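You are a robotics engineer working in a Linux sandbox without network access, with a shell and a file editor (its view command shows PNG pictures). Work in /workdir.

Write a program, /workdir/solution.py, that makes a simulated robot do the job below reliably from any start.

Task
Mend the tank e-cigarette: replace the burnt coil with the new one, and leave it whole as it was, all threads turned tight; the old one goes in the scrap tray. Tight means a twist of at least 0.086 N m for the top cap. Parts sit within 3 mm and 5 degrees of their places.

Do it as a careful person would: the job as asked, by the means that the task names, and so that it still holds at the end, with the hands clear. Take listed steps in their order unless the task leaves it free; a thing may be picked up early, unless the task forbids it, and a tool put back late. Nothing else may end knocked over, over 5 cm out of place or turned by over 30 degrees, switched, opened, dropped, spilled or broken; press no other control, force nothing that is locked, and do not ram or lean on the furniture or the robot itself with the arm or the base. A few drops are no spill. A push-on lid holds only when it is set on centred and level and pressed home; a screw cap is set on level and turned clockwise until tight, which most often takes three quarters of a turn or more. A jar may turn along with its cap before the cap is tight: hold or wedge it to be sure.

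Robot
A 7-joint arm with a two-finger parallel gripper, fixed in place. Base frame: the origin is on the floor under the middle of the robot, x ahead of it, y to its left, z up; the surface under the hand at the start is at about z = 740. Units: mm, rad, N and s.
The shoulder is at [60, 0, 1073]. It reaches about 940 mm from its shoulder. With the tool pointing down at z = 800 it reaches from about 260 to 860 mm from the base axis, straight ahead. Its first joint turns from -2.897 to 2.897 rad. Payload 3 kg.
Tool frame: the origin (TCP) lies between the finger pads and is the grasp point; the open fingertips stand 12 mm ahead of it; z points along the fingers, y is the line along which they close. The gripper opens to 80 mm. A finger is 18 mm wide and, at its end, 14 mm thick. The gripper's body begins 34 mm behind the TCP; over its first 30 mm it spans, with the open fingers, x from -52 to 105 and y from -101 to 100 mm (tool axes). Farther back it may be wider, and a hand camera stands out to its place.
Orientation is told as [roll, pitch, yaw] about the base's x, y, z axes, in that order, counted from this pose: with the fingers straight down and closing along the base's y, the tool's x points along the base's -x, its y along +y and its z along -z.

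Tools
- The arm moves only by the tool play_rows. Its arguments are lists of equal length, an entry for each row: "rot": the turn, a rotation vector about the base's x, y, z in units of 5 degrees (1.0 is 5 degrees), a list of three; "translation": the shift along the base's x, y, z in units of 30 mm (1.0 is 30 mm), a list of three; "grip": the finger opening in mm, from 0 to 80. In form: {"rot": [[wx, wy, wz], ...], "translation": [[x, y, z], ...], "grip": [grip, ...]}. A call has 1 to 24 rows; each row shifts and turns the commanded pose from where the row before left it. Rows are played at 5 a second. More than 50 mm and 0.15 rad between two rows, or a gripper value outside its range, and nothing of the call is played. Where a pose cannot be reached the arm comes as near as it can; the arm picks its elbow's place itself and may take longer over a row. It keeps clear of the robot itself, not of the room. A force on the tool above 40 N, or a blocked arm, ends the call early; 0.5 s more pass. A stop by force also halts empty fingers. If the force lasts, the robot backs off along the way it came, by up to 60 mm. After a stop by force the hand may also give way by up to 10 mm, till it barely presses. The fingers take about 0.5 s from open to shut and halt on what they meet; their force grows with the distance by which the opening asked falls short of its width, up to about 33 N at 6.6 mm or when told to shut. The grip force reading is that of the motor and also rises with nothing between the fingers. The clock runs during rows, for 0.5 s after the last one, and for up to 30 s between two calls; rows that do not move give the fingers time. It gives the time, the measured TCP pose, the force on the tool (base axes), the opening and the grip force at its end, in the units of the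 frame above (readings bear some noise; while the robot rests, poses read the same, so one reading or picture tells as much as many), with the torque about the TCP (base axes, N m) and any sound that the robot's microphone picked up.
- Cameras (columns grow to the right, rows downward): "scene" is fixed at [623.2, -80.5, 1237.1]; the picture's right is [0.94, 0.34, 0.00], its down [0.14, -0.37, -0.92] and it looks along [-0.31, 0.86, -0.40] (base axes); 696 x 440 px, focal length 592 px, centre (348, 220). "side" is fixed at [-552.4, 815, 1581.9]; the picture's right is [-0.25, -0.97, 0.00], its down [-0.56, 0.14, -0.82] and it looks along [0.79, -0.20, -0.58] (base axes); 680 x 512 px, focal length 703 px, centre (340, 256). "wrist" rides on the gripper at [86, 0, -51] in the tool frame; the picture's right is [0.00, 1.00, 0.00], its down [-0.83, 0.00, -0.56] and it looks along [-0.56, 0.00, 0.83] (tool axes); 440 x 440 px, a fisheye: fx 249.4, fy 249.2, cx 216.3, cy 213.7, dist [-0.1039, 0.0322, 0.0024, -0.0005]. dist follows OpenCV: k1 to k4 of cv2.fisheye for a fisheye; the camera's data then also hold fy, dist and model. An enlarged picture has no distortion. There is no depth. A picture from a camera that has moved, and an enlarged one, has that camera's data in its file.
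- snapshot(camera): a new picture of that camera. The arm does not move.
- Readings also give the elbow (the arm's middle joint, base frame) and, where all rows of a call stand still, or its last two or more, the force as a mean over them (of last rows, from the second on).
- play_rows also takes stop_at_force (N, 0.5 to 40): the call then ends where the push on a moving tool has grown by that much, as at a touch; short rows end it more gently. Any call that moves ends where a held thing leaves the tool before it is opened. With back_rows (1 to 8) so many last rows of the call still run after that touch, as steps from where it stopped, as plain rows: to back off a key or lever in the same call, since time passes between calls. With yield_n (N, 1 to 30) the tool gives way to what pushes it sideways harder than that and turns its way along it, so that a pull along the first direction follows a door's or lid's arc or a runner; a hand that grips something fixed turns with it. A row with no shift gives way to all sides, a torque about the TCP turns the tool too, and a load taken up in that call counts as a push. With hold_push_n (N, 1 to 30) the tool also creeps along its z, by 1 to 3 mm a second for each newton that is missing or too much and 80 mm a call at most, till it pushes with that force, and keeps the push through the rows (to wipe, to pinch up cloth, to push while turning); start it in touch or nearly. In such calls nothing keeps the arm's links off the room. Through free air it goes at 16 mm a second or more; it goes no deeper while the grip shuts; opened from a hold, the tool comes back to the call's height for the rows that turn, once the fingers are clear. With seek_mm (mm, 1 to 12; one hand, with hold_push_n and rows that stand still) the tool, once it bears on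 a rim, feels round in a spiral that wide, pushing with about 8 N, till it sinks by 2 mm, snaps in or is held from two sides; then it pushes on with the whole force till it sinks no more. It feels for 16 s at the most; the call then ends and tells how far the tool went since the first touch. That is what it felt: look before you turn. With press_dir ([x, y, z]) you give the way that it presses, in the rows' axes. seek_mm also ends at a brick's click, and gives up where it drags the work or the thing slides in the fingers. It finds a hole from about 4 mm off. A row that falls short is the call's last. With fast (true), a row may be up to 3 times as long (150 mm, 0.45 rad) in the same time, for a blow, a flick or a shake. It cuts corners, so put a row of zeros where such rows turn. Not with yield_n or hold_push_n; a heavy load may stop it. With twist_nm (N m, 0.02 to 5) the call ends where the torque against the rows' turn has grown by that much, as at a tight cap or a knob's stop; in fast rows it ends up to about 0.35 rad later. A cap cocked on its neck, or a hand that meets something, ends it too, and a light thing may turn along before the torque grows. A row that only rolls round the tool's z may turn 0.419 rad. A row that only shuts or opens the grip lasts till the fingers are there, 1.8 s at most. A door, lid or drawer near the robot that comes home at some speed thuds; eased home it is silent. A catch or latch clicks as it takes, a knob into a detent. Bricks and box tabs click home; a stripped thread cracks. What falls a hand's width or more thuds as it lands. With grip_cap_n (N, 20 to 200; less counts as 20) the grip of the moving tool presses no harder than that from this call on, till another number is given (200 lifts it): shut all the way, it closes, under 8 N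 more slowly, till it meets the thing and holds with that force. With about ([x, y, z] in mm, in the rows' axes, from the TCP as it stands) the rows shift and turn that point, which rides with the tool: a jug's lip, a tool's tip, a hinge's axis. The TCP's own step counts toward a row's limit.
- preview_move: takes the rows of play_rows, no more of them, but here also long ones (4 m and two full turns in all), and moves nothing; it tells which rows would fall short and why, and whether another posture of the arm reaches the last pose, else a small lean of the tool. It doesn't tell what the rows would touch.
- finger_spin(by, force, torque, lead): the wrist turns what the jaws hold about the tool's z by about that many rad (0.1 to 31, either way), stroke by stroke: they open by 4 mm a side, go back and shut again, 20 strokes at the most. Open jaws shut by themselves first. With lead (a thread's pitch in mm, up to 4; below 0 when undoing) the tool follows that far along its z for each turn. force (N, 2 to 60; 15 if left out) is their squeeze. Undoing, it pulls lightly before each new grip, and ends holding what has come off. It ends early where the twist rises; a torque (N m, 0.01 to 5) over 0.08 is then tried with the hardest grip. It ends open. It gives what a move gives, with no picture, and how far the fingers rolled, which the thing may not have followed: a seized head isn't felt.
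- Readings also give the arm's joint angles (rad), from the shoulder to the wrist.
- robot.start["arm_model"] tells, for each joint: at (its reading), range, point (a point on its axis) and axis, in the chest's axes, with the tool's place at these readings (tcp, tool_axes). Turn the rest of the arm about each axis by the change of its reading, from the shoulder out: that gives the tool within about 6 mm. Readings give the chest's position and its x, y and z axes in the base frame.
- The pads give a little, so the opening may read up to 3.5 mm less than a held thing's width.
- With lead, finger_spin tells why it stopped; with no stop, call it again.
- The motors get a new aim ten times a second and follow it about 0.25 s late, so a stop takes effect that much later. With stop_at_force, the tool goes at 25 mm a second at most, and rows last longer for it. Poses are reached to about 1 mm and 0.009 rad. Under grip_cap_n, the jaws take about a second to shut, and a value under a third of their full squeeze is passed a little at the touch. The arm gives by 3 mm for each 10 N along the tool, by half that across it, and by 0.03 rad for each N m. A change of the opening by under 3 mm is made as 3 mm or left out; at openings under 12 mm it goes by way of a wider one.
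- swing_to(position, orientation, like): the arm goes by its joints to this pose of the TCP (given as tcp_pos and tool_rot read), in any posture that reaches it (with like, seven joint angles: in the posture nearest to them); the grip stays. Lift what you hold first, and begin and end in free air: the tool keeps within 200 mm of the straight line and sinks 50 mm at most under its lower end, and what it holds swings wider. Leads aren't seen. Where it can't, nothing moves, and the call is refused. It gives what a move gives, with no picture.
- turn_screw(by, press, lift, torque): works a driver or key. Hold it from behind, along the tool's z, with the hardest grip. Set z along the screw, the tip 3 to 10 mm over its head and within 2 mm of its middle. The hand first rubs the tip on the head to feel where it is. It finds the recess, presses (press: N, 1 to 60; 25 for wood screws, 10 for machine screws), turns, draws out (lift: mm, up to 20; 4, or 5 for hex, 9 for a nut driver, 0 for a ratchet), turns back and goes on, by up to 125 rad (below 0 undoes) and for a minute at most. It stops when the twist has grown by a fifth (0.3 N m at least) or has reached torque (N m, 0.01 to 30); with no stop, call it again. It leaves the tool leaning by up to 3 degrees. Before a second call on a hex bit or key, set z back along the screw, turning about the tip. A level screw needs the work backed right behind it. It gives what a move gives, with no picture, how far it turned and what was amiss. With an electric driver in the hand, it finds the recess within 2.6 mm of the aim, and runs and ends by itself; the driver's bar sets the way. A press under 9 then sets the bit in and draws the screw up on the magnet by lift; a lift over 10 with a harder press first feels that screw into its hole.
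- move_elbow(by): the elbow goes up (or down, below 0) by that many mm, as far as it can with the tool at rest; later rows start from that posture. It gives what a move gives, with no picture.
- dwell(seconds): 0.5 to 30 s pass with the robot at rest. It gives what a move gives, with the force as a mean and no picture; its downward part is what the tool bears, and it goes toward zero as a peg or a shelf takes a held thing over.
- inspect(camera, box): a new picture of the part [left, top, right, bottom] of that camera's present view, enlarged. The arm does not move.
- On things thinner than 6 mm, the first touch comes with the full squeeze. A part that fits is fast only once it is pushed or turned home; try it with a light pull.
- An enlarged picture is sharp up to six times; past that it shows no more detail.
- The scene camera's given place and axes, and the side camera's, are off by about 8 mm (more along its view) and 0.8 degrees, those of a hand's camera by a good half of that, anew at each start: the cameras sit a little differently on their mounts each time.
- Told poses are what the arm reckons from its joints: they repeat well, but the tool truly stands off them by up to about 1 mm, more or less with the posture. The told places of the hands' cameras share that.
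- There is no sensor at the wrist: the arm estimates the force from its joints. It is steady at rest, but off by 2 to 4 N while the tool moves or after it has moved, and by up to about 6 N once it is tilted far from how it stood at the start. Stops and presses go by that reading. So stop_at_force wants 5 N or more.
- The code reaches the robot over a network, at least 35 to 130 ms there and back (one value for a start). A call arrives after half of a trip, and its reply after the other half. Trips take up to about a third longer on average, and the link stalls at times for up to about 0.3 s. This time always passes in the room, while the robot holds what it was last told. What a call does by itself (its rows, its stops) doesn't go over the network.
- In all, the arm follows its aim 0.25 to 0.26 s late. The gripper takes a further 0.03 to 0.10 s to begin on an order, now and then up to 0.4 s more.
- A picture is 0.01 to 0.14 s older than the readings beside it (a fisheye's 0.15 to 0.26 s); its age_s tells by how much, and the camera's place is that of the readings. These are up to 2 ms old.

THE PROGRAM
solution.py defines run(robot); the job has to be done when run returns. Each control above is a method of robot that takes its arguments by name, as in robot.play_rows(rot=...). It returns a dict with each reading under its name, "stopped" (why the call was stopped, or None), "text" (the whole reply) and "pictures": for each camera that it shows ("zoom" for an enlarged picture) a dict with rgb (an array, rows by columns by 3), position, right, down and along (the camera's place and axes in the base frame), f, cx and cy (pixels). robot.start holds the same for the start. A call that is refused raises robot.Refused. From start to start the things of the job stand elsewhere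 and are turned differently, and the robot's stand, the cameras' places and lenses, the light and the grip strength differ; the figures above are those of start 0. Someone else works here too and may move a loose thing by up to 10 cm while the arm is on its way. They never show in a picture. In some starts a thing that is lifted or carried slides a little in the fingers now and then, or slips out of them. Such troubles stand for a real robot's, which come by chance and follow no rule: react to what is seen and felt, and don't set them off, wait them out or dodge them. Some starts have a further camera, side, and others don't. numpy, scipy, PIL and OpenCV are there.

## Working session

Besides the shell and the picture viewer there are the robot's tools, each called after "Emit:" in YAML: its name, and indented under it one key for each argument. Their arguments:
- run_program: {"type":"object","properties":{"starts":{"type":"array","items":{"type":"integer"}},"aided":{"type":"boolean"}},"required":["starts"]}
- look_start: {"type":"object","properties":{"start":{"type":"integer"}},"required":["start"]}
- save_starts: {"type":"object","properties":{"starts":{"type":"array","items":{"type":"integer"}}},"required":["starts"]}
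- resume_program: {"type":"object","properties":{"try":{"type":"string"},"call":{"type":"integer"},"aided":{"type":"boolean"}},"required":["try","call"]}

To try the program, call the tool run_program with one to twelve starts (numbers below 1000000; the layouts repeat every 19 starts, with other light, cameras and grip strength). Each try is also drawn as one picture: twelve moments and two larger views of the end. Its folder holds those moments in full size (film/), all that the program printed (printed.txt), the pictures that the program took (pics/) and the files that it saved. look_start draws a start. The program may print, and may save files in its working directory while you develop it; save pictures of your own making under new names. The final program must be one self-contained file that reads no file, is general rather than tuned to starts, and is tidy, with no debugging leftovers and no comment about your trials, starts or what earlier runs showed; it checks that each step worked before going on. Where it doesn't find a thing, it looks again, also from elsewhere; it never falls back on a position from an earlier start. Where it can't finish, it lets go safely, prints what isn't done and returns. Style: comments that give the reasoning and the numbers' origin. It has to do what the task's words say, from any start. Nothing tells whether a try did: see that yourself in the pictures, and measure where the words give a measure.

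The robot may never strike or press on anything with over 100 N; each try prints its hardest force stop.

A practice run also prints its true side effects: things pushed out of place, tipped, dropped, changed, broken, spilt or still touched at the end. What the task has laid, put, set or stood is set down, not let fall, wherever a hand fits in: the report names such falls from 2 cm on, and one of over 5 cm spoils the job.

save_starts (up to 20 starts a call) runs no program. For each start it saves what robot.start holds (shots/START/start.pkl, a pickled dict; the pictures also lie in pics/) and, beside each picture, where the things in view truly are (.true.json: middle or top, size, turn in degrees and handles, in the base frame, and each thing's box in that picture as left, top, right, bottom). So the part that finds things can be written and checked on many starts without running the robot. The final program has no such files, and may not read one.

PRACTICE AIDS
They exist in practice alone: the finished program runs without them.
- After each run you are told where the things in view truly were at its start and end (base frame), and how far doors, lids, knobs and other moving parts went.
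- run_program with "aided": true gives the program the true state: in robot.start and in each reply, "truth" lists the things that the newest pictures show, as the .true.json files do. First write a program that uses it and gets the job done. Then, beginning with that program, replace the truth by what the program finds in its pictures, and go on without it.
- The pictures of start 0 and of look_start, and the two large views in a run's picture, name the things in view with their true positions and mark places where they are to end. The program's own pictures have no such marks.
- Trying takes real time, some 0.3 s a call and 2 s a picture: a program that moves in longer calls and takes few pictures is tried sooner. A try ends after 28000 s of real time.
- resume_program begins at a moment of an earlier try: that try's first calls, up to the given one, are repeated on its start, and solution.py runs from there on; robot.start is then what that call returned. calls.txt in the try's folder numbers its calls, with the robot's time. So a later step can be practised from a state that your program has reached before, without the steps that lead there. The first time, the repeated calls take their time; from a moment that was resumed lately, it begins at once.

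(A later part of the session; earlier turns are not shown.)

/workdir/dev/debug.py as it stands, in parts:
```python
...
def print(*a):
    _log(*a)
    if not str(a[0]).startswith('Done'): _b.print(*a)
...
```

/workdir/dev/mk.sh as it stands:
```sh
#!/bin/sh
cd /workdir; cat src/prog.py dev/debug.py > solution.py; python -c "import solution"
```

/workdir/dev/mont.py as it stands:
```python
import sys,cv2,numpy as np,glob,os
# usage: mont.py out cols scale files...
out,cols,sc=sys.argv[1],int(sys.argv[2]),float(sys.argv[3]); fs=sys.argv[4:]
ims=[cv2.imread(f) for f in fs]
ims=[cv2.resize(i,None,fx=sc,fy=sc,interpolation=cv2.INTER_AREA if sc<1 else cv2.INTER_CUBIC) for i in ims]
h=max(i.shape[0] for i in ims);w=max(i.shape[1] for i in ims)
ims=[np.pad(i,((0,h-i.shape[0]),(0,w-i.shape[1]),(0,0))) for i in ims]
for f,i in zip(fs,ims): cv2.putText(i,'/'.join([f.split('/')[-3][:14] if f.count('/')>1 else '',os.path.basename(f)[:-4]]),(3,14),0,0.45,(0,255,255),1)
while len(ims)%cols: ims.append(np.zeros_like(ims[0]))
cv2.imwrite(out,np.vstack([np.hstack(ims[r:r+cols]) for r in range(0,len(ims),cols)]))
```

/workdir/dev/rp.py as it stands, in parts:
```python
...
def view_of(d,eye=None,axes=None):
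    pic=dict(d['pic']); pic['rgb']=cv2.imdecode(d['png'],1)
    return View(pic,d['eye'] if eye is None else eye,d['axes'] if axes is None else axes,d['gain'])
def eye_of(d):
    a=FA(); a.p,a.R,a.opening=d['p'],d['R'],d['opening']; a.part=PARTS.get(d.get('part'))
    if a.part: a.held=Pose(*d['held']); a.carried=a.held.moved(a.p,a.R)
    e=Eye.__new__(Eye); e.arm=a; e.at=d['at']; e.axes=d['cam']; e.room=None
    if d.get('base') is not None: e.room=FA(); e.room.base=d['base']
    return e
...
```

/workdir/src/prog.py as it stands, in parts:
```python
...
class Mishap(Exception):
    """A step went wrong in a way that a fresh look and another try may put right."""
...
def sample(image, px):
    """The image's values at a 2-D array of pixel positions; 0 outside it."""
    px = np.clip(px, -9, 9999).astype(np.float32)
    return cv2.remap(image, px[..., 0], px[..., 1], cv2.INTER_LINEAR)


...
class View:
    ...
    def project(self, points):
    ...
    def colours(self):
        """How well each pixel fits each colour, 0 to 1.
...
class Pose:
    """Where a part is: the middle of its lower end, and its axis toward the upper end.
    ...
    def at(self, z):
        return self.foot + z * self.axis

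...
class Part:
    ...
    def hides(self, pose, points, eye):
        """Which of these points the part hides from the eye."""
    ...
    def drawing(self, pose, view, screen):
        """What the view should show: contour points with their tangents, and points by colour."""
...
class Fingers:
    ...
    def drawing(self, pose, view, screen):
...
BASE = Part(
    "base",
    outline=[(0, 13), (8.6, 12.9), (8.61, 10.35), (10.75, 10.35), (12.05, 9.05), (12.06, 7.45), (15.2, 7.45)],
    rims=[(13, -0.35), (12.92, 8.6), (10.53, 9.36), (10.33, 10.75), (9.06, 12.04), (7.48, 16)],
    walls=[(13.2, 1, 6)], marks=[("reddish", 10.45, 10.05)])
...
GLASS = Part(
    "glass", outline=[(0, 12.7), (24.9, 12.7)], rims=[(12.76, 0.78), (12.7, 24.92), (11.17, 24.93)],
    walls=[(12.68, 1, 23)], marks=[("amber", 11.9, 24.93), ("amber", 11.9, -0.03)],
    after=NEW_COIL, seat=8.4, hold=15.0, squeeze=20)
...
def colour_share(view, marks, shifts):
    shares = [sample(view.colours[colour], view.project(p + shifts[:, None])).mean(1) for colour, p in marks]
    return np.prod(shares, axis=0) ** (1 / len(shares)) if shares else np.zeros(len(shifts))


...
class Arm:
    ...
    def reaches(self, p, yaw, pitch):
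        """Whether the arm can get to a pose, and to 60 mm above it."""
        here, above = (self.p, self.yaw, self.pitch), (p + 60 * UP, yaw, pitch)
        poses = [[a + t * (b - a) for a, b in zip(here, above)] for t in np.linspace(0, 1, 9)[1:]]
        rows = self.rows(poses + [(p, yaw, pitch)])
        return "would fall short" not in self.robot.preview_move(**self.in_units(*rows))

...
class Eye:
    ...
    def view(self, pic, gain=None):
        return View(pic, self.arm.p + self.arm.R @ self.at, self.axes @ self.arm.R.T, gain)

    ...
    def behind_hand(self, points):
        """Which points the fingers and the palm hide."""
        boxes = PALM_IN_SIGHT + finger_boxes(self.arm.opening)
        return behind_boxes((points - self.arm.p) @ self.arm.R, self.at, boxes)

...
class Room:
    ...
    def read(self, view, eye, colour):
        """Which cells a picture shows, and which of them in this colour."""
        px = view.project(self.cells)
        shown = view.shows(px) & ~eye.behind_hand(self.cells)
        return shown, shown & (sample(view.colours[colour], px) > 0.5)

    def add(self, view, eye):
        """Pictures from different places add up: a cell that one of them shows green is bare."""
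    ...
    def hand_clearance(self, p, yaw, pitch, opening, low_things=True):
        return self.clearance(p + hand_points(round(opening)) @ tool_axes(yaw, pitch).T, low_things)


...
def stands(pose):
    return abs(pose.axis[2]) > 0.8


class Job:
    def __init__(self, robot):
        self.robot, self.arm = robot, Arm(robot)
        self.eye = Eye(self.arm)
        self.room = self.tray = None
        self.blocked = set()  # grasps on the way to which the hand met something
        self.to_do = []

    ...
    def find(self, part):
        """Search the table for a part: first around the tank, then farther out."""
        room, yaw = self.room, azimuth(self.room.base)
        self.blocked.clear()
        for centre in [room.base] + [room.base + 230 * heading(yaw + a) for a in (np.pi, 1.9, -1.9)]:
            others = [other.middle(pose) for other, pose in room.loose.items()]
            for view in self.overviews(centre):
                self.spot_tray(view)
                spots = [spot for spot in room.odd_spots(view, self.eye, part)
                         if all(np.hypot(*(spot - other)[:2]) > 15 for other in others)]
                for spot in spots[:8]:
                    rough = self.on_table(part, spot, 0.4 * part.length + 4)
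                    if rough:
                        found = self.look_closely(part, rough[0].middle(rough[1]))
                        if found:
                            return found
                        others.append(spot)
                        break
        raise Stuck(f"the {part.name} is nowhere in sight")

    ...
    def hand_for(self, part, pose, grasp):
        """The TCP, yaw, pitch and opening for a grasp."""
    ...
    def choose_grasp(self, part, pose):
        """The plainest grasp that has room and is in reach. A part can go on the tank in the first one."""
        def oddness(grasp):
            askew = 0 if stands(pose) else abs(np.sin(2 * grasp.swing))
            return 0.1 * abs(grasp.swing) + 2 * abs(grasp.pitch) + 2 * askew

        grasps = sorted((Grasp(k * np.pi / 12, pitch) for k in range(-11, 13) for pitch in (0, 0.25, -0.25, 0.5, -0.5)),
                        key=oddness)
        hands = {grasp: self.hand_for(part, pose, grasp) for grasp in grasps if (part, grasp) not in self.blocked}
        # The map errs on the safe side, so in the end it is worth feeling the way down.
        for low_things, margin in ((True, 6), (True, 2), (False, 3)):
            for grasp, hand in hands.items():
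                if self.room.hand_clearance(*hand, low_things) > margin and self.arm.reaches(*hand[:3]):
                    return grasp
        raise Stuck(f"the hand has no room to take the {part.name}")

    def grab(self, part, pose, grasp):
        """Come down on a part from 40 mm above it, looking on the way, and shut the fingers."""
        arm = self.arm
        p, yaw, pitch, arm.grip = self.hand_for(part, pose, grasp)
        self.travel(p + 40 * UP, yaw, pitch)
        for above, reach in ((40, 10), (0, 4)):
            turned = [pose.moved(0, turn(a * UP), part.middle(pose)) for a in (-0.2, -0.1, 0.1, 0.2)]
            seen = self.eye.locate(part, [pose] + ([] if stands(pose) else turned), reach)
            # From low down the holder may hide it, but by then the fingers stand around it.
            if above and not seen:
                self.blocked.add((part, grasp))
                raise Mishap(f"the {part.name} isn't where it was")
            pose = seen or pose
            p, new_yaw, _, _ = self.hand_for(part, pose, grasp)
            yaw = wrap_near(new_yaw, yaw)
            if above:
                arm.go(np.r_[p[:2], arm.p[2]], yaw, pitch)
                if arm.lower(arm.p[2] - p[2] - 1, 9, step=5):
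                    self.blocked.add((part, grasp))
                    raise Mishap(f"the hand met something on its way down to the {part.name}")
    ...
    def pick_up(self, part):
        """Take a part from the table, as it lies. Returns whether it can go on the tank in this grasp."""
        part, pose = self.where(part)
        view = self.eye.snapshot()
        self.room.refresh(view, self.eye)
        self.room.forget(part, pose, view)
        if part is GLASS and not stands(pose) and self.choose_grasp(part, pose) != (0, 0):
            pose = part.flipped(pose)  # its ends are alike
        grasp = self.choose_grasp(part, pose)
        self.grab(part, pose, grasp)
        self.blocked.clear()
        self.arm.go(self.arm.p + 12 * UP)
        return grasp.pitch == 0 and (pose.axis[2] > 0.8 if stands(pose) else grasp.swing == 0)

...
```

```bash
cd /workdir; d=runs/038_start24; grep " glass " $d/log.txt | grep "n=19\|n=5 \|n=3 " | cut -c1-140; sed -n '178,192p' $d/log.txt | cut -c1-150; python dev/mont.py /tmp/m.png 4 0.65 $d/fit059.jpg $d/fit060.jpg $d/fit064.jpg $d/fit067.jpg
```

```text
   fit023 glass      n=19 reach=14 foot [662.05 156.51 756.7 ] axis [-0.082  0.997  0.001] edges 0.32 colour 0.00  (3.3 px/mm, 0.5s)
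   fit024 glass      n=19 reach=14 foot [610.73 139.69 752.8 ] axis [-0.335  0.942 -0.003] edges 0.35 colour 0.00  (3.5 px/mm, 0.5s)
   fit025 glass      n=19 reach=14 foot [667.62 146.82 756.72] axis [-0.997  0.072 -0.001] edges 0.28 colour 0.00  (3.4 px/mm, 0.6s)
   fit026 glass      n=19 reach=14 foot [594.04  91.19 752.82] axis [-0.997  0.07  -0.009] edges 0.45 colour 0.00  (2.6 px/mm, 0.6s)
   fit027 glass      n=19 reach=14 foot [654.04 142.41 756.66] axis [-0.07   0.998 -0.001] edges 0.37 colour 0.00  (2.9 px/mm, 0.6s)
   fit028 glass      n=19 reach=14 foot [885.01 -98.49 752.75] axis [ 0.04   0.999 -0.004] edges 0.48 colour 0.00  (2.8 px/mm, 0.6s)
   fit029 glass      n=19 reach=14 foot [570.28 -69.88 752.55] axis [-0.024  1.     0.015] edges 0.50 colour 0.33  (2.5 px/mm, 0.6s)
   fit030 glass      n=19 reach=14 foot [633.98 138.03 756.81] axis [ 0.999 -0.035 -0.003] edges 0.31 colour 0.21  (2.8 px/mm, 0.5s)
   fit031 glass      n=19 reach=14 foot [635.21  43.98 752.67] axis [0.293 0.956 0.003] edges 0.54 colour 0.00  (2.4 px/mm, 0.6s)
   fit032 glass      n=19 reach=14 foot [668.61 109.89 756.7 ] axis [ 0.805  0.593 -0.002] edges 0.24 colour 0.00  (2.3 px/mm, 0.5s)
   fit033 glass      n=19 reach=14 foot [355.83 -81.05 752.81] axis [-0.069  0.998 -0.006] edges 0.56 colour 1.00  (1.3 px/mm, 0.6s)
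   fit034 glass      n=19 reach=14 foot [356.18 -77.88 753.99] axis [-0.069  0.998  0.003] edges 0.80 colour 0.00  (6.1 px/mm, 0.7s)
   fit035 glass      n=19 reach=14 foot [357.49 -78.46 751.61] axis [-0.081  0.996  0.026] edges 0.81 colour 0.95  (6.2 px/mm, 0.5s)
   fit059 glass      n=19 reach=14 foot [356.66 -77.98 754.03] axis [-0.074  0.997  0.008] edges 0.85 colour 0.00  (6.2 px/mm, 0.6s)
   fit060 glass      n=19 reach=14 foot [357.58 -78.67 751.66] axis [-0.079  0.997  0.025] edges 0.84 colour 0.97  (6.3 px/mm, 0.5s)
   fit061 glass      n=19 reach=14 foot [613.31 141.03 752.76] axis [-0.345  0.938 -0.002] edges 0.36 colour 0.00  (3.4 px/mm, 0.6s)
   fit062 glass      n=19 reach=14 foot [801.7    7.91 752.91] axis [-0.975  0.22  -0.012] edges 0.17 colour 0.58  (2.5 px/mm, 0.6s)
   fit063 glass      n=19 reach=14 foot [654.36 140.3  756.65] axis [-0.077  0.997  0.003] edges 0.35 colour 0.00  (2.9 px/mm, 0.5s)
   fit064 glass      n=19 reach=14 foot [569.86 -69.22 752.52] axis [-0.012  1.     0.011] edges 0.51 colour 0.33  (2.5 px/mm, 0.6s)
   fit065 glass      n=19 reach=14 foot [682.72 115.12 756.64] axis [0.142 0.99  0.006] edges 0.33 colour 0.00  (2.2 px/mm, 0.6s)
   fit066 glass      n=19 reach=14 foot [355.09 -81.17 752.74] axis [-0.056  0.998 -0.008] edges 0.63 colour 1.00  (1.3 px/mm, 0.7s)
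   fit067 glass      n=19 reach=14 foot [356.64 -77.63 754.2 ] axis [-0.072  0.997  0.008] edges 0.81 colour 0.00  (6.1 px/mm, 0.6s)
   fit068 glass      n=19 reach=14 foot [357.16 -79.42 754.07] axis [-0.072  0.997  0.006] edges 0.89 colour 0.95  (6.3 px/mm, 0.5s)
   fit069 glass      n=5 reach=10 foot [357.34 -53.08 753.37] axis [ 0.067 -0.998 -0.003] edges 0.75 colour 0.00  (7.3 px/mm, 0.4s)
   fit070 glass      n=5 reach=4 foot [356.76 -52.9  752.76] axis [ 0.067 -0.998 -0.003] edges 0.79 colour 0.00  (7.8 px/mm, 0.3s)
   fit071 glass      n=3 reach=4 foot [356.1  -52.1  764.74] axis [ 0.066 -0.998  0.   ] edges 0.76 colour 0.28  (8.2 px/mm, 0.2s)
   fit072 glass      n=3 reach=4 foot [442.4   56.83 764.72] axis [-0.175  0.985  0.01 ] edges 0.83 colour 0.13  (8.3 px/mm, 0.2s)
   fit073 glass      n=19 reach=14 foot [441.66  56.97 754.05] axis [-0.17   0.985  0.001] edges 0.90 colour 0.00  (6.2 px/mm, 0.6s)
   fit074 glass      n=19 reach=14 foot [443.08  56.13 753.58] axis [-0.175  0.985  0.005] edges 0.92 colour 0.89  (6.4 px/mm, 0.6s)
   fit075 glass      n=5 reach=10 foot [443.46  58.18 752.89] axis [-0.172  0.985  0.007] edges 0.90 colour 1.00  (6.5 px/mm, 0.4s)
   fit076 glass      n=5 reach=4 foot [443.41  57.58 752.32] axis [-0.172  0.985  0.01 ] edges 0.87 colour 1.00  (7.3 px/mm, 0.3s)
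   fit077 glass      n=3 reach=4 foot [443.9   57.96 764.63] axis [-0.174  0.985  0.01 ] edges 0.84 colour 1.00  (7.0 px/mm, 0.2s)
   fit079 glass      n=3 reach=4 foot [599.77 100.31 859.43] axis [-0.005  0.002  1.   ] edges 0.74 colour 1.00  (7.0 px/mm, 0.2s)
196 t=424 play_r n=19  p=[354.2, -68.4, 889.8] q7=0.02 o=59.8 F=[-0.8, -1.9, 0.5] stops so far: 1
   fit067 glass      n=19 reach=14 foot [356.64 -77.63 754.2 ] axis [-0.072  0.997  0.008] edges 0.81 colour 0.00  (6.1 px/mm, 0.6s)
198 t=428 play_r n=13  p=[354.1, -68.2, 890.2] q7=-1.03 o=59.8 F=[0.8, -2.9, 0.6] stops so far: 1
   fit068 glass      n=19 reach=14 foot [357.16 -79.42 754.07] axis [-0.072  0.997  0.006] edges 0.89 colour 0.95  (6.3 px/mm, 0.5s)
203 t=436 play_r n=24  p=[356.1, -67.5, 799.1] q7=-3.63 o=38.7 F=[0.4, -1.9, 0.3] stops so far: 1
   fit069 glass      n=5 reach=10 foot [357.34 -53.08 753.37] axis [ 0.067 -0.998 -0.003] edges 0.75 colour 0.00  (7.3 px/mm, 0.4s)
205 t=437 play_r n=2  p=[358.3, -64.8, 799.7] q7=-3.65 o=38.7 F=[0.3, -1.5, -0.2] stops so far: 1
206 t=440 play_r n=8 {'stop_at_force': 9} p=[358.0, -64.7, 759.2] q7=-3.56 o=38.7 F=[0.2, 0.2, 1.7] stops so far: 1
   fit070 glass      n=5 reach=4 foot [356.76 -52.9  752.76] axis [ 0.067 -0.998 -0.003] edges 0.79 colour 0.00  (7.8 px/mm, 0.3s)
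208 t=442 play_r n=3 {'grip_cap_n': 20} p=[358.0, -64.7, 759.4] q7=-3.56 o=24.3 F=[0.3, 0.4, 1.5] stops so far: 1
209 t=443 play_r n=2  p=[358.0, -64.7, 771.5] q7=-3.56 o=24.3 F=[0.1, -1.2, -1.7] stops so far: 1
   fit071 glass      n=3 reach=4 foot [356.1  -52.1  764.74] axis [ 0.066 -0.998  0.   ] edges 0.76 colour 0.28  (8.2 px/mm, 0.2s)
      held [ -1.06 -12.67   6.81] [-0.001  1.    -0.004]
212 t=449 play_r n=24  p=[432.4, 58.5, 801.5] q7=-0.49 o=24.3 F=[0.1, -2.1, 0.4] stops so far: 1
213 t=451 play_r n=5  p=[439.6, 69.2, 771.2] q7=-0.39 o=24.3 F=[-1.0, -3.1, 1.1] stops so far: 1
```

View /tmp/m.png

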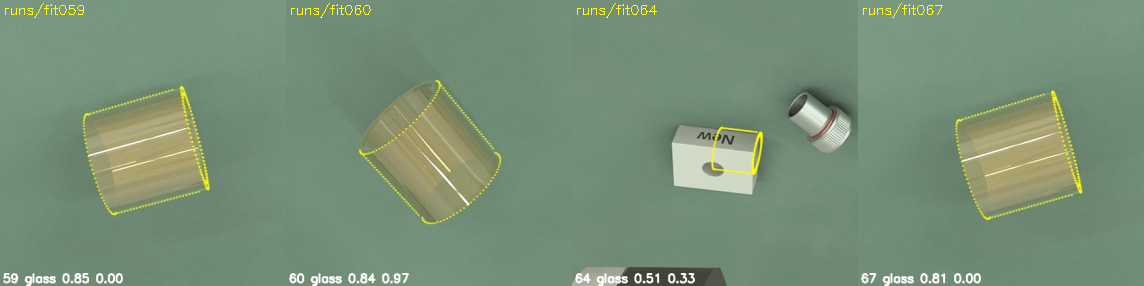

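```bash
cd /workdir; cat > dev/t15.py <<'E'
import sys; sys.path.insert(0,'dev'); from rp import *
opts={'rims':[("amber", 11.9, 24.93), ("amber", 11.9, -0.03)],'w12':[("amber",12.7,12.5)],'w19':[("amber",12.7,19)],'w6':[("amber",12.7,6)],'w6+19':[("amber",12.7,6),("amber",12.7,19)]}
rows=[]
for run in sorted(glob.glob('runs/03[1378]_start*')):
  for f in sorted(glob.glob(run+'/fit*.pkl')):
    d=L(f)
    if d['name']!='glass': continue
    v=view_of(d); e=eye_of(d); pose=Pose(*d['fit']); inhand=d['slack'][0]==2
    def screen(points):
        h=e.behind_hand(points)
        if not inhand:
            if e.arm.part: h|=e.arm.part.hides(e.arm.carried,points,v.eye)
            if e.room: h|=BASE.hides(Pose(e.room.base),points,v.eye)
        return h
    t=d['truth'].get('tank glass'); good=t is not None and np.linalg.norm(pose.at(12.4)-t['centre'])<5
    sh=[]
    for m in opts.values():
        GLASS.marks=m; sh.append(colour_share(v,GLASS.drawing(pose,v,screen)[2],np.zeros((1,3)))[0])
    kind='hand' if inhand else 'tank' if pose.foot[2]>800 else 'stand' if stands(pose) else 'lie'
    rows.append((good,kind,d['edges'],sh,f))
print(list(opts))
for good in(True,False):
  for kind in('hand','tank','stand','lie'):
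    r=[x for x in rows if x[0]==good and x[1]==kind and (good or x[2]>0.4)]
    if r: a=np.array([x[3] for x in r]); print(good,kind,len(r),'edges %.2f-%.2f'%(min(x[2] for x in r),max(x[2] for x in r)),'min',a.min(0),'p10',np.percentile(a,10,axis=0),'max',a.max(0))
E
python dev/t15.py
```

```text
['rims', 'w12', 'w19', 'w6', 'w6+19']
True hand 84 edges 0.74-0.95 min [0.23 0.51 0.53 0.23 0.35] p10 [1.   0.91 0.91 0.93 0.92] max [1. 1. 1. 1. 1.]
True tank 111 edges 0.65-0.92 min [0.75 0.07 0.22 0.07 0.12] p10 [1.   0.82 0.81 0.79 0.81] max [1. 1. 1. 1. 1.]
True stand 54 edges 0.84-0.97 min [1.   0.19 0.26 0.21 0.23] p10 [1.   0.36 0.42 0.35 0.39] max [1.   1.   1.   0.93 0.97]
True lie 14 edges 0.56-0.92 min [0.   0.58 0.63 0.59 0.61] p10 [0.   0.94 0.94 0.94 0.94] max [1. 1. 1. 1. 1.]
False lie 5 edges 0.45-0.54 min [0. 0. 0. 0. 0.] p10 [0. 0. 0. 0. 0.] max [0.33 0.32 0.54 0.32 0.32]
```

```bash
cd /workdir; python - <<'E'
s=open('src/prog.py').read()
def rep(a,b,n=1):
    global s
    assert s.count(a)==n,(s.count(a),a)
    s=s.replace(a,b)
rep('''    shares = [sample(view.colours[colour], view.project(p + shifts[:, None])).mean(1) for colour, p in marks]
    return np.prod(shares, axis=0) ** (1 / len(shares)) if shares else np.zeros(len(shifts))
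''','''    """How well the marks show after each shift. Every colour has to, on one of its marks at least."""
    best = {}
    for colour, points in marks:
        share = sample(view.colours[colour], view.project(points + shifts[:, None])).mean(1)
        best[colour] = np.maximum(share, best.get(colour, 0))
    return np.prod(list(best.values()), axis=0) ** (1 / len(best)) if best else np.zeros(len(shifts))
''')
rep('''marks=[("amber", 11.9, 24.93), ("amber", 11.9, -0.03)],''','''marks=[("amber", 11.9, 24.93), ("amber", 12.7, 12.5)],''')
rep('''        self.blocked = set()  # grasps on the way to which the hand met something
''','''        self.failed = []  # the poses of the hand in which it has tried in vain to take a part up
''')
rep('''        self.blocked.clear()
        for centre''','''        for centre''')
rep('''        hands = {grasp: self.hand_for(part, pose, grasp) for grasp in grasps if (part, grasp) not in self.blocked}
''','''        hands = {grasp: self.hand_for(part, pose, grasp) for grasp in grasps}
''')
rep('''                if self.room.hand_clearance(*hand, low_things) > margin and self.arm.reaches(*hand[:3]):
                    return grasp
''','''                if (untried(*hand[:3]) and self.room.hand_clearance(*hand, low_things) > margin
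                        and self.arm.reaches(*hand[:3])):
                    return grasp
''')
rep('''            return 0.1 * abs(grasp.swing) + 2 * abs(grasp.pitch) + 2 * askew

''','''            return 0.1 * abs(grasp.swing) + 2 * abs(grasp.pitch) + 2 * askew

        def untried(p, yaw, pitch):
            return all(np.linalg.norm(p - q) > 12 or abs(yaw - y) > 0.6 or pitch != t for q, y, t, _ in self.failed)

''')
rep('''                self.blocked.add((part, grasp))
                raise Mishap(f"the {part.name} isn't''','''                raise Mishap(f"the {part.name} isn't''')
rep('''                    self.blocked.add((part, grasp))
''','')
rep('''        self.grab(part, pose, grasp)
        self.blocked.clear()
''','''        self.failed.append(self.hand_for(part, pose, grasp))
        self.grab(part, pose, grasp)
        self.failed.clear()
''')
open('src/prog.py','w').write(s)
E
grep -n blocked src/prog.py; dev/mk.sh; cat dev/scan.py
```

```text
import sys,re,numpy as np
for run in sys.argv[1:]:
    try: lines=open(run+'/log.txt').read().split('\n')
    except: lines=open(run+'/printed.txt').read().split('\n')
    last=None; notes=[]; mine={}; t=0
    for l in lines:
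        m=re.match(r'\s*\d+ t=(\d+)',l)
        if m: t=int(m.group(1))
        if 'grip_cap_n' in l: last=None
        m=re.match(r'\s+held \[(.*?)\] \[(.*?)\] (\w+)',l)
        if m:
            h=np.array((m.group(1)+' '+m.group(2)).split(),float)
            if m.group(3)!='True': notes.append('t%d nofit'%t)
            elif last is not None and (np.linalg.norm(h[:3]-last[:3])>.7 or np.linalg.norm(h[3:]-last[3:])>.03): notes.append('t%d slid %s'%(t,(h-last).round(2)))
            last=h
        m=re.match(r'\s+fit(\d+) (\w+ ?\w*)\s+n=.*edges ([\d.]+) colour ([\d.]+)',l)
        if m and float(m.group(3))>(.47 if float(m.group(4))>.35 else .7):
            k=m.group(2).strip(); e,c=mine.get(k,(1,1)); mine[k]=(min(e,float(m.group(3))),min(c,float(m.group(4))))
        if 'heard' in l: notes.append('t%d %s'%(t,re.search(r'heard: (\w+)',l).group(1)))
        if 'out of reach' in l: notes.append('t%d reach'%t)
        if 'passed its limit' in l: notes.append('t%d FORCE'%t)
        if 'rolled' in l: notes.append('spin%s'%re.search(r'rolled: (\S+)',l).group(1)[:5])
        if l.startswith('While') or l.startswith('Stopped'): notes.append('t%d %s'%(t,l.split(': ')[1][:50]))
    print(run.split('/')[-1],'|',', '.join(notes)[:600],'|',' '.join('%s %.2f/%.2f'%(k[:3],*v) for k,v in mine.items()))
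```

Emit:
run_program:
  starts: [502,503,504,505,506,507,508,509,510,511,512,514]
  aided: true

```text
start 502: the program ran to its end; ended at 376 s after 171 calls; force stops 0; side effects: none; picture: runs/039_start502/film.png
truly, at the start (base frame, mm): tank glass middle [600.0, 100.0, 846.0], turned -90.0 degrees; new coil middle [507.0, -54.0, 747.0], turned 58.0 degrees; top cap middle [600.0, 100.0, 855.0], turned -90.0 degrees; mouthpiece middle [600.0, 100.0, 877.0], turned -90.0 degrees; scrap tray top [600.0, 320.0, 744.0], turned -90.0 degrees; coil block middle [590.0, -70.0, 748.0], turned -90.0 degrees
truly, at the end (base frame, mm): tank glass middle [600.0, 100.0, 846.0], turned -13.0 degrees; new coil middle [600.0, 100.0, 845.0], turned -111.0 degrees; top cap middle [600.0, 100.0, 855.0], turned 73.0 degrees; mouthpiece middle [600.0, 100.0, 877.0], turned 73.0 degrees; burnt coil middle [602.0, 321.0, 754.0], turned -69.0 degrees; scrap tray top [600.0, 320.0, 744.0], turned -90.0 degrees; returned e-cigarette middle [600.0, 109.0, 793.0], turned -89.0 degrees; tank leaflet middle [831.0, 54.0, 873.0], turned -107.0 degrees; coil block middle [590.0, -70.0, 748.0], turned -90.0 degrees; scrap tray middle [600.0, 320.0, 751.0], turned -90.0 degrees

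start 503: the program ran to its end; ended at 398 s after 194 calls; force stops 0; side effects: none; picture: runs/039_start503/film.png
truly, at the start (base frame, mm): tank glass middle [566.0, 566.0, 846.0], turned -45.0 degrees; new coil middle [617.0, 511.0, 747.0], turned 103.0 degrees; top cap middle [566.0, 566.0, 855.0], turned -45.0 degrees; mouthpiece middle [566.0, 566.0, 877.0], turned -45.0 degrees; scrap tray top [503.0, 655.0, 744.0], turned 18.0 degrees
truly, at the end (base frame, mm): tank glass middle [566.0, 566.0, 846.0], turned -37.0 degrees; new coil middle [566.0, 566.0, 845.0], turned -76.0 degrees; top cap middle [566.0, 566.0, 855.0], turned 113.0 degrees; mouthpiece middle [566.0, 566.0, 877.0], turned 113.0 degrees; burnt coil middle [501.0, 650.0, 754.0], turned -14.0 degrees; scrap tray top [504.0, 655.0, 744.0], turned 18.0 degrees; returned e-cigarette middle [559.0, 572.0, 793.0], turned -44.0 degrees; scrap tray middle [504.0, 655.0, 751.0], turned 18.0 degrees; tank leaflet middle [768.0, 717.0, 873.0], turned -38.0 degrees; coil block middle [679.0, 438.0, 748.0], turned -45.0 degrees

start 504: the program ran to its end; ended at 354 s after 170 calls; force stops 0; side effects: none; picture: runs/039_start504/film.png
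truly, at the start (base frame, mm): tank glass middle [600.0, 100.0, 846.0], turned -90.0 degrees; new coil middle [479.0, -54.0, 747.0], turned 172.0 degrees; top cap middle [600.0, 100.0, 855.0], turned -90.0 degrees; mouthpiece middle [600.0, 100.0, 877.0], turned -90.0 degrees; scrap tray top [600.0, 320.0, 744.0], turned -90.0 degrees; coil block middle [590.0, -70.0, 748.0], turned -90.0 degrees; returned e-cigarette middle [600.0, 109.0, 793.0], turned -90.0 degrees
truly, at the end (base frame, mm): tank glass middle [600.0, 100.0, 846.0], turned -17.0 degrees; new coil middle [600.0, 100.0, 844.0], turned -122.0 degrees; top cap middle [600.0, 100.0, 855.0], turned 66.0 degrees; mouthpiece middle [600.0, 100.0, 877.0], turned 66.0 degrees; burnt coil middle [602.0, 320.0, 754.0], turned -59.0 degrees; scrap tray top [600.0, 320.0, 744.0], turned -90.0 degrees; returned e-cigarette middle [600.0, 109.0, 793.0], turned -89.0 degrees; tank leaflet middle [847.0, 181.0, 873.0], turned -73.0 degrees; coil block middle [590.0, -70.0, 748.0], turned -90.0 degrees; scrap tray middle [600.0, 320.0, 751.0], turned -90.0 degrees

start 505: the program ran to its end; ended at 402 s after 193 calls; force stops 0; side effects: none; picture: runs/039_start505/film.png
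truly, at the start (base frame, mm): tank glass middle [389.0, 530.0, 846.0], turned -45.0 degrees; new coil middle [369.0, 638.0, 747.0], turned 1.0 degrees; top cap middle [389.0, 530.0, 855.0], turned -45.0 degrees; mouthpiece middle [389.0, 530.0, 877.0], turned -45.0 degrees; scrap tray top [233.0, 686.0, 744.0], turned -45.0 degrees; returned e-cigarette middle [383.0, 537.0, 793.0], turned -45.0 degrees; coil block middle [502.0, 403.0, 748.0], turned -45.0 degrees
truly, at the end (base frame, mm): tank glass middle [388.0, 530.0, 846.0], turned 33.0 degrees; new coil middle [388.0, 530.0, 845.0], turned -67.0 degrees; top cap middle [388.0, 530.0, 855.0], turned 107.0 degrees; mouthpiece middle [388.0, 530.0, 877.0], turned 107.0 degrees; burnt coil middle [234.0, 687.0, 754.0], turned -26.0 degrees; scrap tray top [233.0, 686.0, 744.0], turned -45.0 degrees; returned e-cigarette middle [382.0, 537.0, 793.0], turned -45.0 degrees; coil block middle [502.0, 403.0, 748.0], turned -45.0 degrees; scrap tray middle [233.0, 686.0, 751.0], turned -45.0 degrees; tank leaflet middle [692.0, 678.0, 873.0], turned -54.0 degrees

start 506: the program ran to its end; ended at 395 s after 205 calls; force stops 0; side effects: none; picture: runs/039_start506/film.png
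truly, at the start (base frame, mm): tank glass middle [424.0, 566.0, 846.0], turned -45.0 degrees; new coil middle [433.0, 397.0, 747.0], turned 98.0 degrees; top cap middle [424.0, 566.0, 855.0], turned -45.0 degrees; mouthpiece middle [424.0, 566.0, 877.0], turned -45.0 degrees; scrap tray top [269.0, 721.0, 744.0], turned -45.0 degrees; coil block middle [537.0, 438.0, 748.0], turned -45.0 degrees; returned e-cigarette middle [418.0, 572.0, 793.0], turned -45.0 degrees
truly, at the end (base frame, mm): tank glass middle [424.0, 566.0, 846.0], turned -100.0 degrees; new coil middle [424.0, 566.0, 845.0], turned -68.0 degrees; top cap middle [424.0, 566.0, 855.0], turned 144.0 degrees; mouthpiece middle [424.0, 566.0, 877.0], turned 144.0 degrees; burnt coil middle [269.0, 721.0, 754.0], turned -29.0 degrees; scrap tray top [269.0, 721.0, 744.0], turned -45.0 degrees; returned e-cigarette middle [418.0, 572.0, 793.0], turned -44.0 degrees; coil block middle [537.0, 438.0, 748.0], turned -45.0 degrees; scrap tray middle [269.0, 721.0, 751.0], turned -45.0 degrees; tank leaflet middle [610.0, 844.0, 873.0], turned -45.0 degrees
While trying to take off the top cap: the top cap holds on.
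While trying to put the glass on: the glass isn't where it was.

start 507: the program ran to its end; ended at 396 s after 197 calls; force stops 0; side effects: none; picture: runs/039_start507/film.png
truly, at the start (base frame, mm): tank glass middle [389.0, 530.0, 846.0], turned -45.0 degrees; new coil middle [301.0, 535.0, 747.0], turned -45.0 degrees; top cap middle [389.0, 530.0, 855.0], turned -45.0 degrees; mouthpiece middle [389.0, 530.0, 877.0], turned -45.0 degrees; scrap tray top [233.0, 686.0, 744.0], turned -45.0 degrees; scrap tray middle [233.0, 686.0, 751.0], turned -45.0 degrees; returned e-cigarette middle [383.0, 537.0, 793.0], turned -45.0 degrees
truly, at the end (base frame, mm): tank glass middle [389.0, 531.0, 846.0], turned -44.0 degrees; new coil middle [389.0, 531.0, 844.0], turned -67.0 degrees; top cap middle [389.0, 531.0, 855.0], turned 105.0 degrees; mouthpiece middle [389.0, 531.0, 877.0], turned 105.0 degrees; burnt coil middle [234.0, 688.0, 754.0], turned -30.0 degrees; scrap tray top [233.0, 686.0, 744.0], turned -45.0 degrees; returned e-cigarette middle [382.0, 537.0, 793.0], turned -44.0 degrees; coil block middle [502.0, 403.0, 748.0], turned -45.0 degrees; tank leaflet middle [617.0, 703.0, 873.0], turned -35.0 degrees; scrap tray middle [233.0, 686.0, 751.0], turned -45.0 degrees

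start 508: the program ran to its end; ended at 399 s after 208 calls; force stops 0; side effects: none; picture: runs/039_start508/film.png
truly, at the start (base frame, mm): tank glass middle [460.0, 601.0, 846.0], turned -45.0 degrees; new coil middle [369.0, 748.0, 747.0], turned 146.0 degrees; top cap middle [460.0, 601.0, 855.0], turned -45.0 degrees; mouthpiece middle [460.0, 601.0, 877.0], turned -45.0 degrees; scrap tray top [372.0, 559.0, 744.0], turned 46.0 degrees; scrap tray middle [372.0, 559.0, 751.0], turned 46.0 degrees; returned e-cigarette middle [453.0, 607.0, 793.0], turned -45.0 degrees
truly, at the end (base frame, mm): tank glass middle [459.0, 601.0, 846.0], turned -38.0 degrees; new coil middle [460.0, 601.0, 845.0], turned -65.0 degrees; top cap middle [460.0, 601.0, 855.0], turned 98.0 degrees; mouthpiece middle [460.0, 601.0, 877.0], turned 98.0 degrees; burnt coil middle [374.0, 559.0, 754.0], turned -41.0 degrees; scrap tray top [372.0, 559.0, 744.0], turned 46.0 degrees; returned e-cigarette middle [453.0, 607.0, 793.0], turned -44.0 degrees; scrap tray middle [372.0, 559.0, 751.0], turned 46.0 degrees; coil block middle [573.0, 474.0, 748.0], turned -45.0 degrees; tank leaflet middle [713.0, 747.0, 873.0], turned -49.0 degrees
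While trying to put the new coil on: the new coil can't be made out in the fingers.

start 509: the program ran to its end; ended at 389 s after 190 calls; force stops 0; side effects: none; picture: runs/039_start509/film.png
truly, at the start (base frame, mm): tank glass middle [460.0, 460.0, 846.0], turned -45.0 degrees; new coil middle [454.0, 383.0, 747.0], turned 164.0 degrees; top cap middle [460.0, 460.0, 855.0], turned -45.0 degrees; mouthpiece middle [460.0, 460.0, 877.0], turned -45.0 degrees; scrap tray top [304.0, 615.0, 744.0], turned -45.0 degrees
truly, at the end (base frame, mm): tank glass middle [460.0, 460.0, 846.0], turned -36.0 degrees; new coil middle [460.0, 460.0, 845.0], turned -74.0 degrees; top cap middle [460.0, 460.0, 855.0], turned 115.0 degrees; mouthpiece middle [460.0, 460.0, 877.0], turned 115.0 degrees; burnt coil middle [304.0, 616.0, 754.0], turned -25.0 degrees; scrap tray top [304.0, 615.0, 744.0], turned -45.0 degrees; returned e-cigarette middle [453.0, 466.0, 793.0], turned -44.0 degrees; coil block middle [573.0, 332.0, 748.0], turned -45.0 degrees; tank leaflet middle [570.0, 712.0, 873.0], turned -50.0 degrees; scrap tray middle [304.0, 615.0, 751.0], turned -45.0 degrees

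start 510: the program ran to its end; ended at 439 s after 224 calls; force stops 0; side effects: none; picture: runs/039_start510/film.png
truly, at the start (base frame, mm): tank glass middle [600.0, 100.0, 846.0], turned -90.0 degrees; new coil middle [643.0, -41.0, 747.0], turned 101.0 degrees; top cap middle [600.0, 100.0, 855.0], turned -90.0 degrees; mouthpiece middle [600.0, 100.0, 877.0], turned -90.0 degrees; scrap tray top [600.0, 320.0, 744.0], turned -90.0 degrees; coil block middle [590.0, -70.0, 748.0], turned -90.0 degrees
truly, at the end (base frame, mm): tank glass middle [600.0, 100.0, 846.0], turned 76.0 degrees; new coil middle [600.0, 100.0, 844.0], turned -47.0 degrees; top cap middle [600.0, 100.0, 855.0], turned 122.0 degrees; mouthpiece middle [600.0, 100.0, 877.0], turned 122.0 degrees; burnt coil middle [601.0, 321.0, 754.0], turned -69.0 degrees; scrap tray top [600.0, 320.0, 744.0], turned -90.0 degrees; returned e-cigarette middle [600.0, 109.0, 793.0], turned -89.0 degrees; coil block middle [590.0, -70.0, 748.0], turned -90.0 degrees; tank leaflet middle [857.0, -25.0, 873.0], turned -98.0 degrees; scrap tray middle [600.0, 320.0, 751.0], turned -90.0 degrees
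While trying to take off the top cap: the top cap holds on.
While trying to put the new coil on: the new coil isn't where it was.

start 511: the program ran to its end; ended at 567 s after 301 calls; force stops 0; side effects: none; picture: runs/039_start511/film.png
truly, at the start (base frame, mm): tank glass middle [354.0, 636.0, 846.0], turned -45.0 degrees; new coil middle [332.0, 536.0, 747.0], turned -7.0 degrees; top cap middle [354.0, 636.0, 855.0], turned -45.0 degrees; mouthpiece middle [354.0, 636.0, 877.0], turned -45.0 degrees; scrap tray top [198.0, 792.0, 744.0], turned -45.0 degrees
truly, at the end (base frame, mm): tank glass middle [354.0, 637.0, 846.0], turned -41.0 degrees; new coil middle [354.0, 637.0, 845.0], turned -59.0 degrees; top cap middle [354.0, 637.0, 855.0], turned -76.0 degrees; mouthpiece middle [354.0, 637.0, 877.0], turned -76.0 degrees; burnt coil middle [197.0, 779.0, 754.0], turned -30.0 degrees; scrap tray top [198.0, 792.0, 744.0], turned -45.0 degrees; returned e-cigarette middle [347.0, 643.0, 793.0], turned -44.0 degrees; coil block middle [467.0, 509.0, 748.0], turned -45.0 degrees; tank leaflet middle [531.0, 873.0, 873.0], turned -25.0 degrees; scrap tray middle [198.0, 792.0, 751.0], turned -45.0 degrees
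While trying to put the top cap on: the top cap slipped.
While trying to put the top cap on: the top cap can't be made out in the fingers.

start 512: the program ran to its end; ended at 399 s after 189 calls; force stops 0; side effects: none; picture: runs/039_start512/film.png
truly, at the start (base frame, mm): tank glass middle [600.0, 150.0, 846.0], turned -90.0 degrees; new coil middle [693.0, 261.0, 747.0], turned -127.0 degrees; top cap middle [600.0, 150.0, 855.0], turned -90.0 degrees; mouthpiece middle [600.0, 150.0, 877.0], turned -90.0 degrees; scrap tray top [600.0, 370.0, 744.0], turned -90.0 degrees; returned e-cigarette middle [600.0, 159.0, 793.0], turned -90.0 degrees
truly, at the end (base frame, mm): tank glass middle [600.0, 150.0, 846.0], turned 77.0 degrees; new coil middle [600.0, 150.0, 844.0], turned -108.0 degrees; top cap middle [600.0, 150.0, 855.0], turned 69.0 degrees; mouthpiece middle [600.0, 150.0, 877.0], turned 69.0 degrees; burnt coil middle [602.0, 371.0, 754.0], turned -73.0 degrees; scrap tray top [600.0, 370.0, 744.0], turned -90.0 degrees; returned e-cigarette middle [600.0, 159.0, 793.0], turned -89.0 degrees; tank leaflet middle [840.0, 72.0, 873.0], turned -95.0 degrees; coil block middle [590.0, -20.0, 748.0], turned -90.0 degrees; scrap tray middle [600.0, 370.0, 751.0], turned -90.0 degrees

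start 514: the program ran to its end; ended at 384 s after 196 calls; force stops 0; side effects: none; picture: runs/039_start514/film.png
truly, at the start (base frame, mm): tank glass middle [389.0, 530.0, 846.0], turned -45.0 degrees; new coil middle [460.0, 517.0, 747.0], turned -146.0 degrees; top cap middle [389.0, 530.0, 855.0], turned -45.0 degrees; mouthpiece middle [389.0, 530.0, 877.0], turned -45.0 degrees; scrap tray top [315.0, 464.0, 744.0], turned -97.0 degrees; returned e-cigarette middle [383.0, 537.0, 793.0], turned -45.0 degrees; scrap tray middle [315.0, 464.0, 751.0], turned -97.0 degrees; coil block middle [502.0, 403.0, 748.0], turned -45.0 degrees
truly, at the end (base frame, mm): tank glass middle [389.0, 530.0, 846.0], turned -46.0 degrees; new coil middle [389.0, 530.0, 844.0], turned -66.0 degrees; top cap middle [389.0, 530.0, 855.0], turned -155.0 degrees; mouthpiece middle [389.0, 530.0, 877.0], turned -155.0 degrees; burnt coil middle [318.0, 465.0, 754.0], turned -47.0 degrees; scrap tray top [315.0, 464.0, 744.0], turned -97.0 degrees; returned e-cigarette middle [383.0, 537.0, 793.0], turned -44.0 degrees; scrap tray middle [315.0, 464.0, 751.0], turned -97.0 degrees; tank leaflet middle [628.0, 597.0, 873.0], turned -30.0 degrees; coil block middle [502.0, 403.0, 748.0], turned -45.0 degrees
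```

```bash
cd /workdir; for s in 506 510; do echo == $s; grep -B7 -A9 "holds on" runs/039_start$s/log.txt | cut -c1-215; done
```

```text
== 506
 28 t=68 finger n=0 {'by': -20, 'force': 25, 'lead': -0.85} p=[423.8, 566.1, 877.6] q7=-3.42 o=25.4 F=[-0.7, 0.3, -2.5] fingers rolled: -10.123 strokes: 4 stopped: it has come off its thread and is still held
 29 t=69 play_r n=3 {'grip_cap_n': 33} p=[423.9, 566.0, 878.0] q7=-3.42 o=25.4 F=[-0.7, 0.3, -2.4] 
 30 t=70 play_r n=3  p=[424.1, 566.0, 882.8] q7=-3.42 o=25.4 F=[-0.3, 0.0, -2.8] 
   fit010 glass      n=12 reach=2 foot [423.49 565.94 842.64] axis [ 0.003 -0.008  1.   ] edges 0.89 colour 0.98  (7.6 px/mm, 0.4s)
 32 t=74 play_r n=13 {'stop_at_force': 6} p=[424.0, 566.1, 873.0] q7=-3.41 o=25.4 F=[1.0, -0.5, -0.5] stopped in row 13: the force on the tool changed by as much as was asked; the commanded pose now lies on the row'
 33 t=75 play_r n=21 {'stop_at_force': 8} p=[423.8, 565.9, 872.9] q7=-3.41 o=25.4 F=[0.5, -0.7, 0.4] stopped in row 4: the force on the tool changed by as much as was asked; the commanded pose now lies on the row's 
 34 t=76 play_r n=3  p=[423.8, 565.9, 872.9] q7=-3.42 o=39.3 F=[0.1, -0.7, 0.3] 
While trying to take off the top cap: the top cap holds on.
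 35 t=78 play_r n=3  p=[423.8, 565.9, 872.9] q7=-3.42 o=53.3 F=[0.2, -0.7, 0.4] 
 36 t=79 play_r n=3  p=[423.2, 565.9, 918.1] q7=-3.44 o=53.3 F=[0.4, 0.7, 0.3] 
 37 t=84 play_r n=24  p=[423.8, 565.5, 918.5] q7=-0.72 o=44.3 F=[0.8, 1.1, -0.6] 
 38 t=86 play_r n=9  p=[423.5, 565.6, 918.0] q7=0.10 o=44.3 F=[-0.4, -0.4, 0.3] 
   fit011 top cap    n=4 reach=5 foot [423.61 565.26 839.12] axis [-0.003  0.001  1.   ] edges 0.84 colour 1.00  (5.9 px/mm, 0.5s)
 40 t=88 play_r n=4  p=[423.8, 565.5, 912.5] q7=0.12 o=39.3 F=[-0.4, -1.0, 1.7] 
   fit012 top cap    n=1 reach=10 foot [423.75 565.59 839.  ] axis [-0.002  0.002  1.   ] edges 0.83 colour 1.00  (5.2 px/mm, 0.2s)
 42 t=90 play_r n=2  p=[423.8, 565.4, 912.6] q7=0.11 o=39.3 F=[-0.8, -0.8, 0.7] 
 43 t=92 play_r n=8 {'stop_at_force': 9} p=[423.8, 565.6, 873.4] q7=0.12 o=39.3 F=[0.3, -0.8, 1.9] 
== 510
 28 t=42 finger n=0 {'by': -20, 'force': 25, 'lead': -0.85} p=[599.4, 99.3, 877.3] q7=-3.65 o=25.2 F=[2.6, 1.5, -2.5] fingers rolled: -4.014 strokes: 2 stopped: it has come off its thread and is still held
 29 t=43 play_r n=3 {'grip_cap_n': 33} p=[599.5, 99.4, 877.3] q7=-3.65 o=25.2 F=[2.5, 1.6, -2.5] 
 30 t=44 play_r n=3  p=[599.5, 99.3, 882.1] q7=-3.64 o=25.2 F=[1.9, 1.2, -3.5] 
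   fit010 glass      n=12 reach=2 foot [600.14 100.22 842.83] axis [-0.011 -0.016  1.   ] edges 0.79 colour 0.96  (7.4 px/mm, 0.3s)
 32 t=48 play_r n=13 {'stop_at_force': 6} p=[600.1, 99.6, 872.8] q7=-3.53 o=25.2 F=[0.8, 0.7, 0.2] stopped in row 13: the force on the tool changed by as much as was asked; the commanded pose now lies on the row's l
 33 t=49 play_r n=21 {'stop_at_force': 8} p=[600.1, 99.5, 872.8] q7=-3.53 o=25.2 F=[1.0, 0.3, 0.5] stopped in row 3: the force on the tool changed by as much as was asked; the commanded pose now lies on the row's li
 34 t=51 play_r n=3  p=[600.1, 99.5, 872.8] q7=-3.53 o=39.3 F=[1.3, 0.7, 0.1] 
While trying to take off the top cap: the top cap holds on.
 35 t=52 play_r n=3  p=[600.1, 99.5, 872.8] q7=-3.53 o=53.3 F=[1.3, 0.8, 0.0] 
 36 t=53 play_r n=3  p=[599.2, 99.8, 917.2] q7=-3.53 o=53.3 F=[1.0, 0.3, -2.1] 
 37 t=59 play_r n=24  p=[599.2, 100.2, 919.1] q7=-0.85 o=44.3 F=[0.7, -1.0, 0.0] 
 38 t=62 play_r n=10  p=[599.8, 99.5, 918.4] q7=0.12 o=44.3 F=[3.4, 1.3, -0.5] 
   fit011 top cap    n=4 reach=5 foot [599.81  99.9  838.54] axis [-0.001 -0.003  1.   ] edges 0.80 colour 1.00  (5.6 px/mm, 0.6s)
 40 t=64 play_r n=4  p=[599.6, 99.8, 912.2] q7=0.16 o=39.3 F=[1.5, -1.3, -1.8] 
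   fit012 top cap    n=1 reach=10 foot [599.87  99.93 838.42] axis [-0.    -0.002  1.   ] edges 0.78 colour 0.98  (4.9 px/mm, 0.2s)
 42 t=65 play_r n=2  p=[599.7, 99.7, 912.4] q7=0.15 o=39.3 F=[1.3, -0.9, -1.9] 
 43 t=67 play_r n=8 {'stop_at_force': 9} p=[599.7, 99.8, 873.0] q7=0.20 o=39.3 F=[1.4, -0.2, -0.5] 
```

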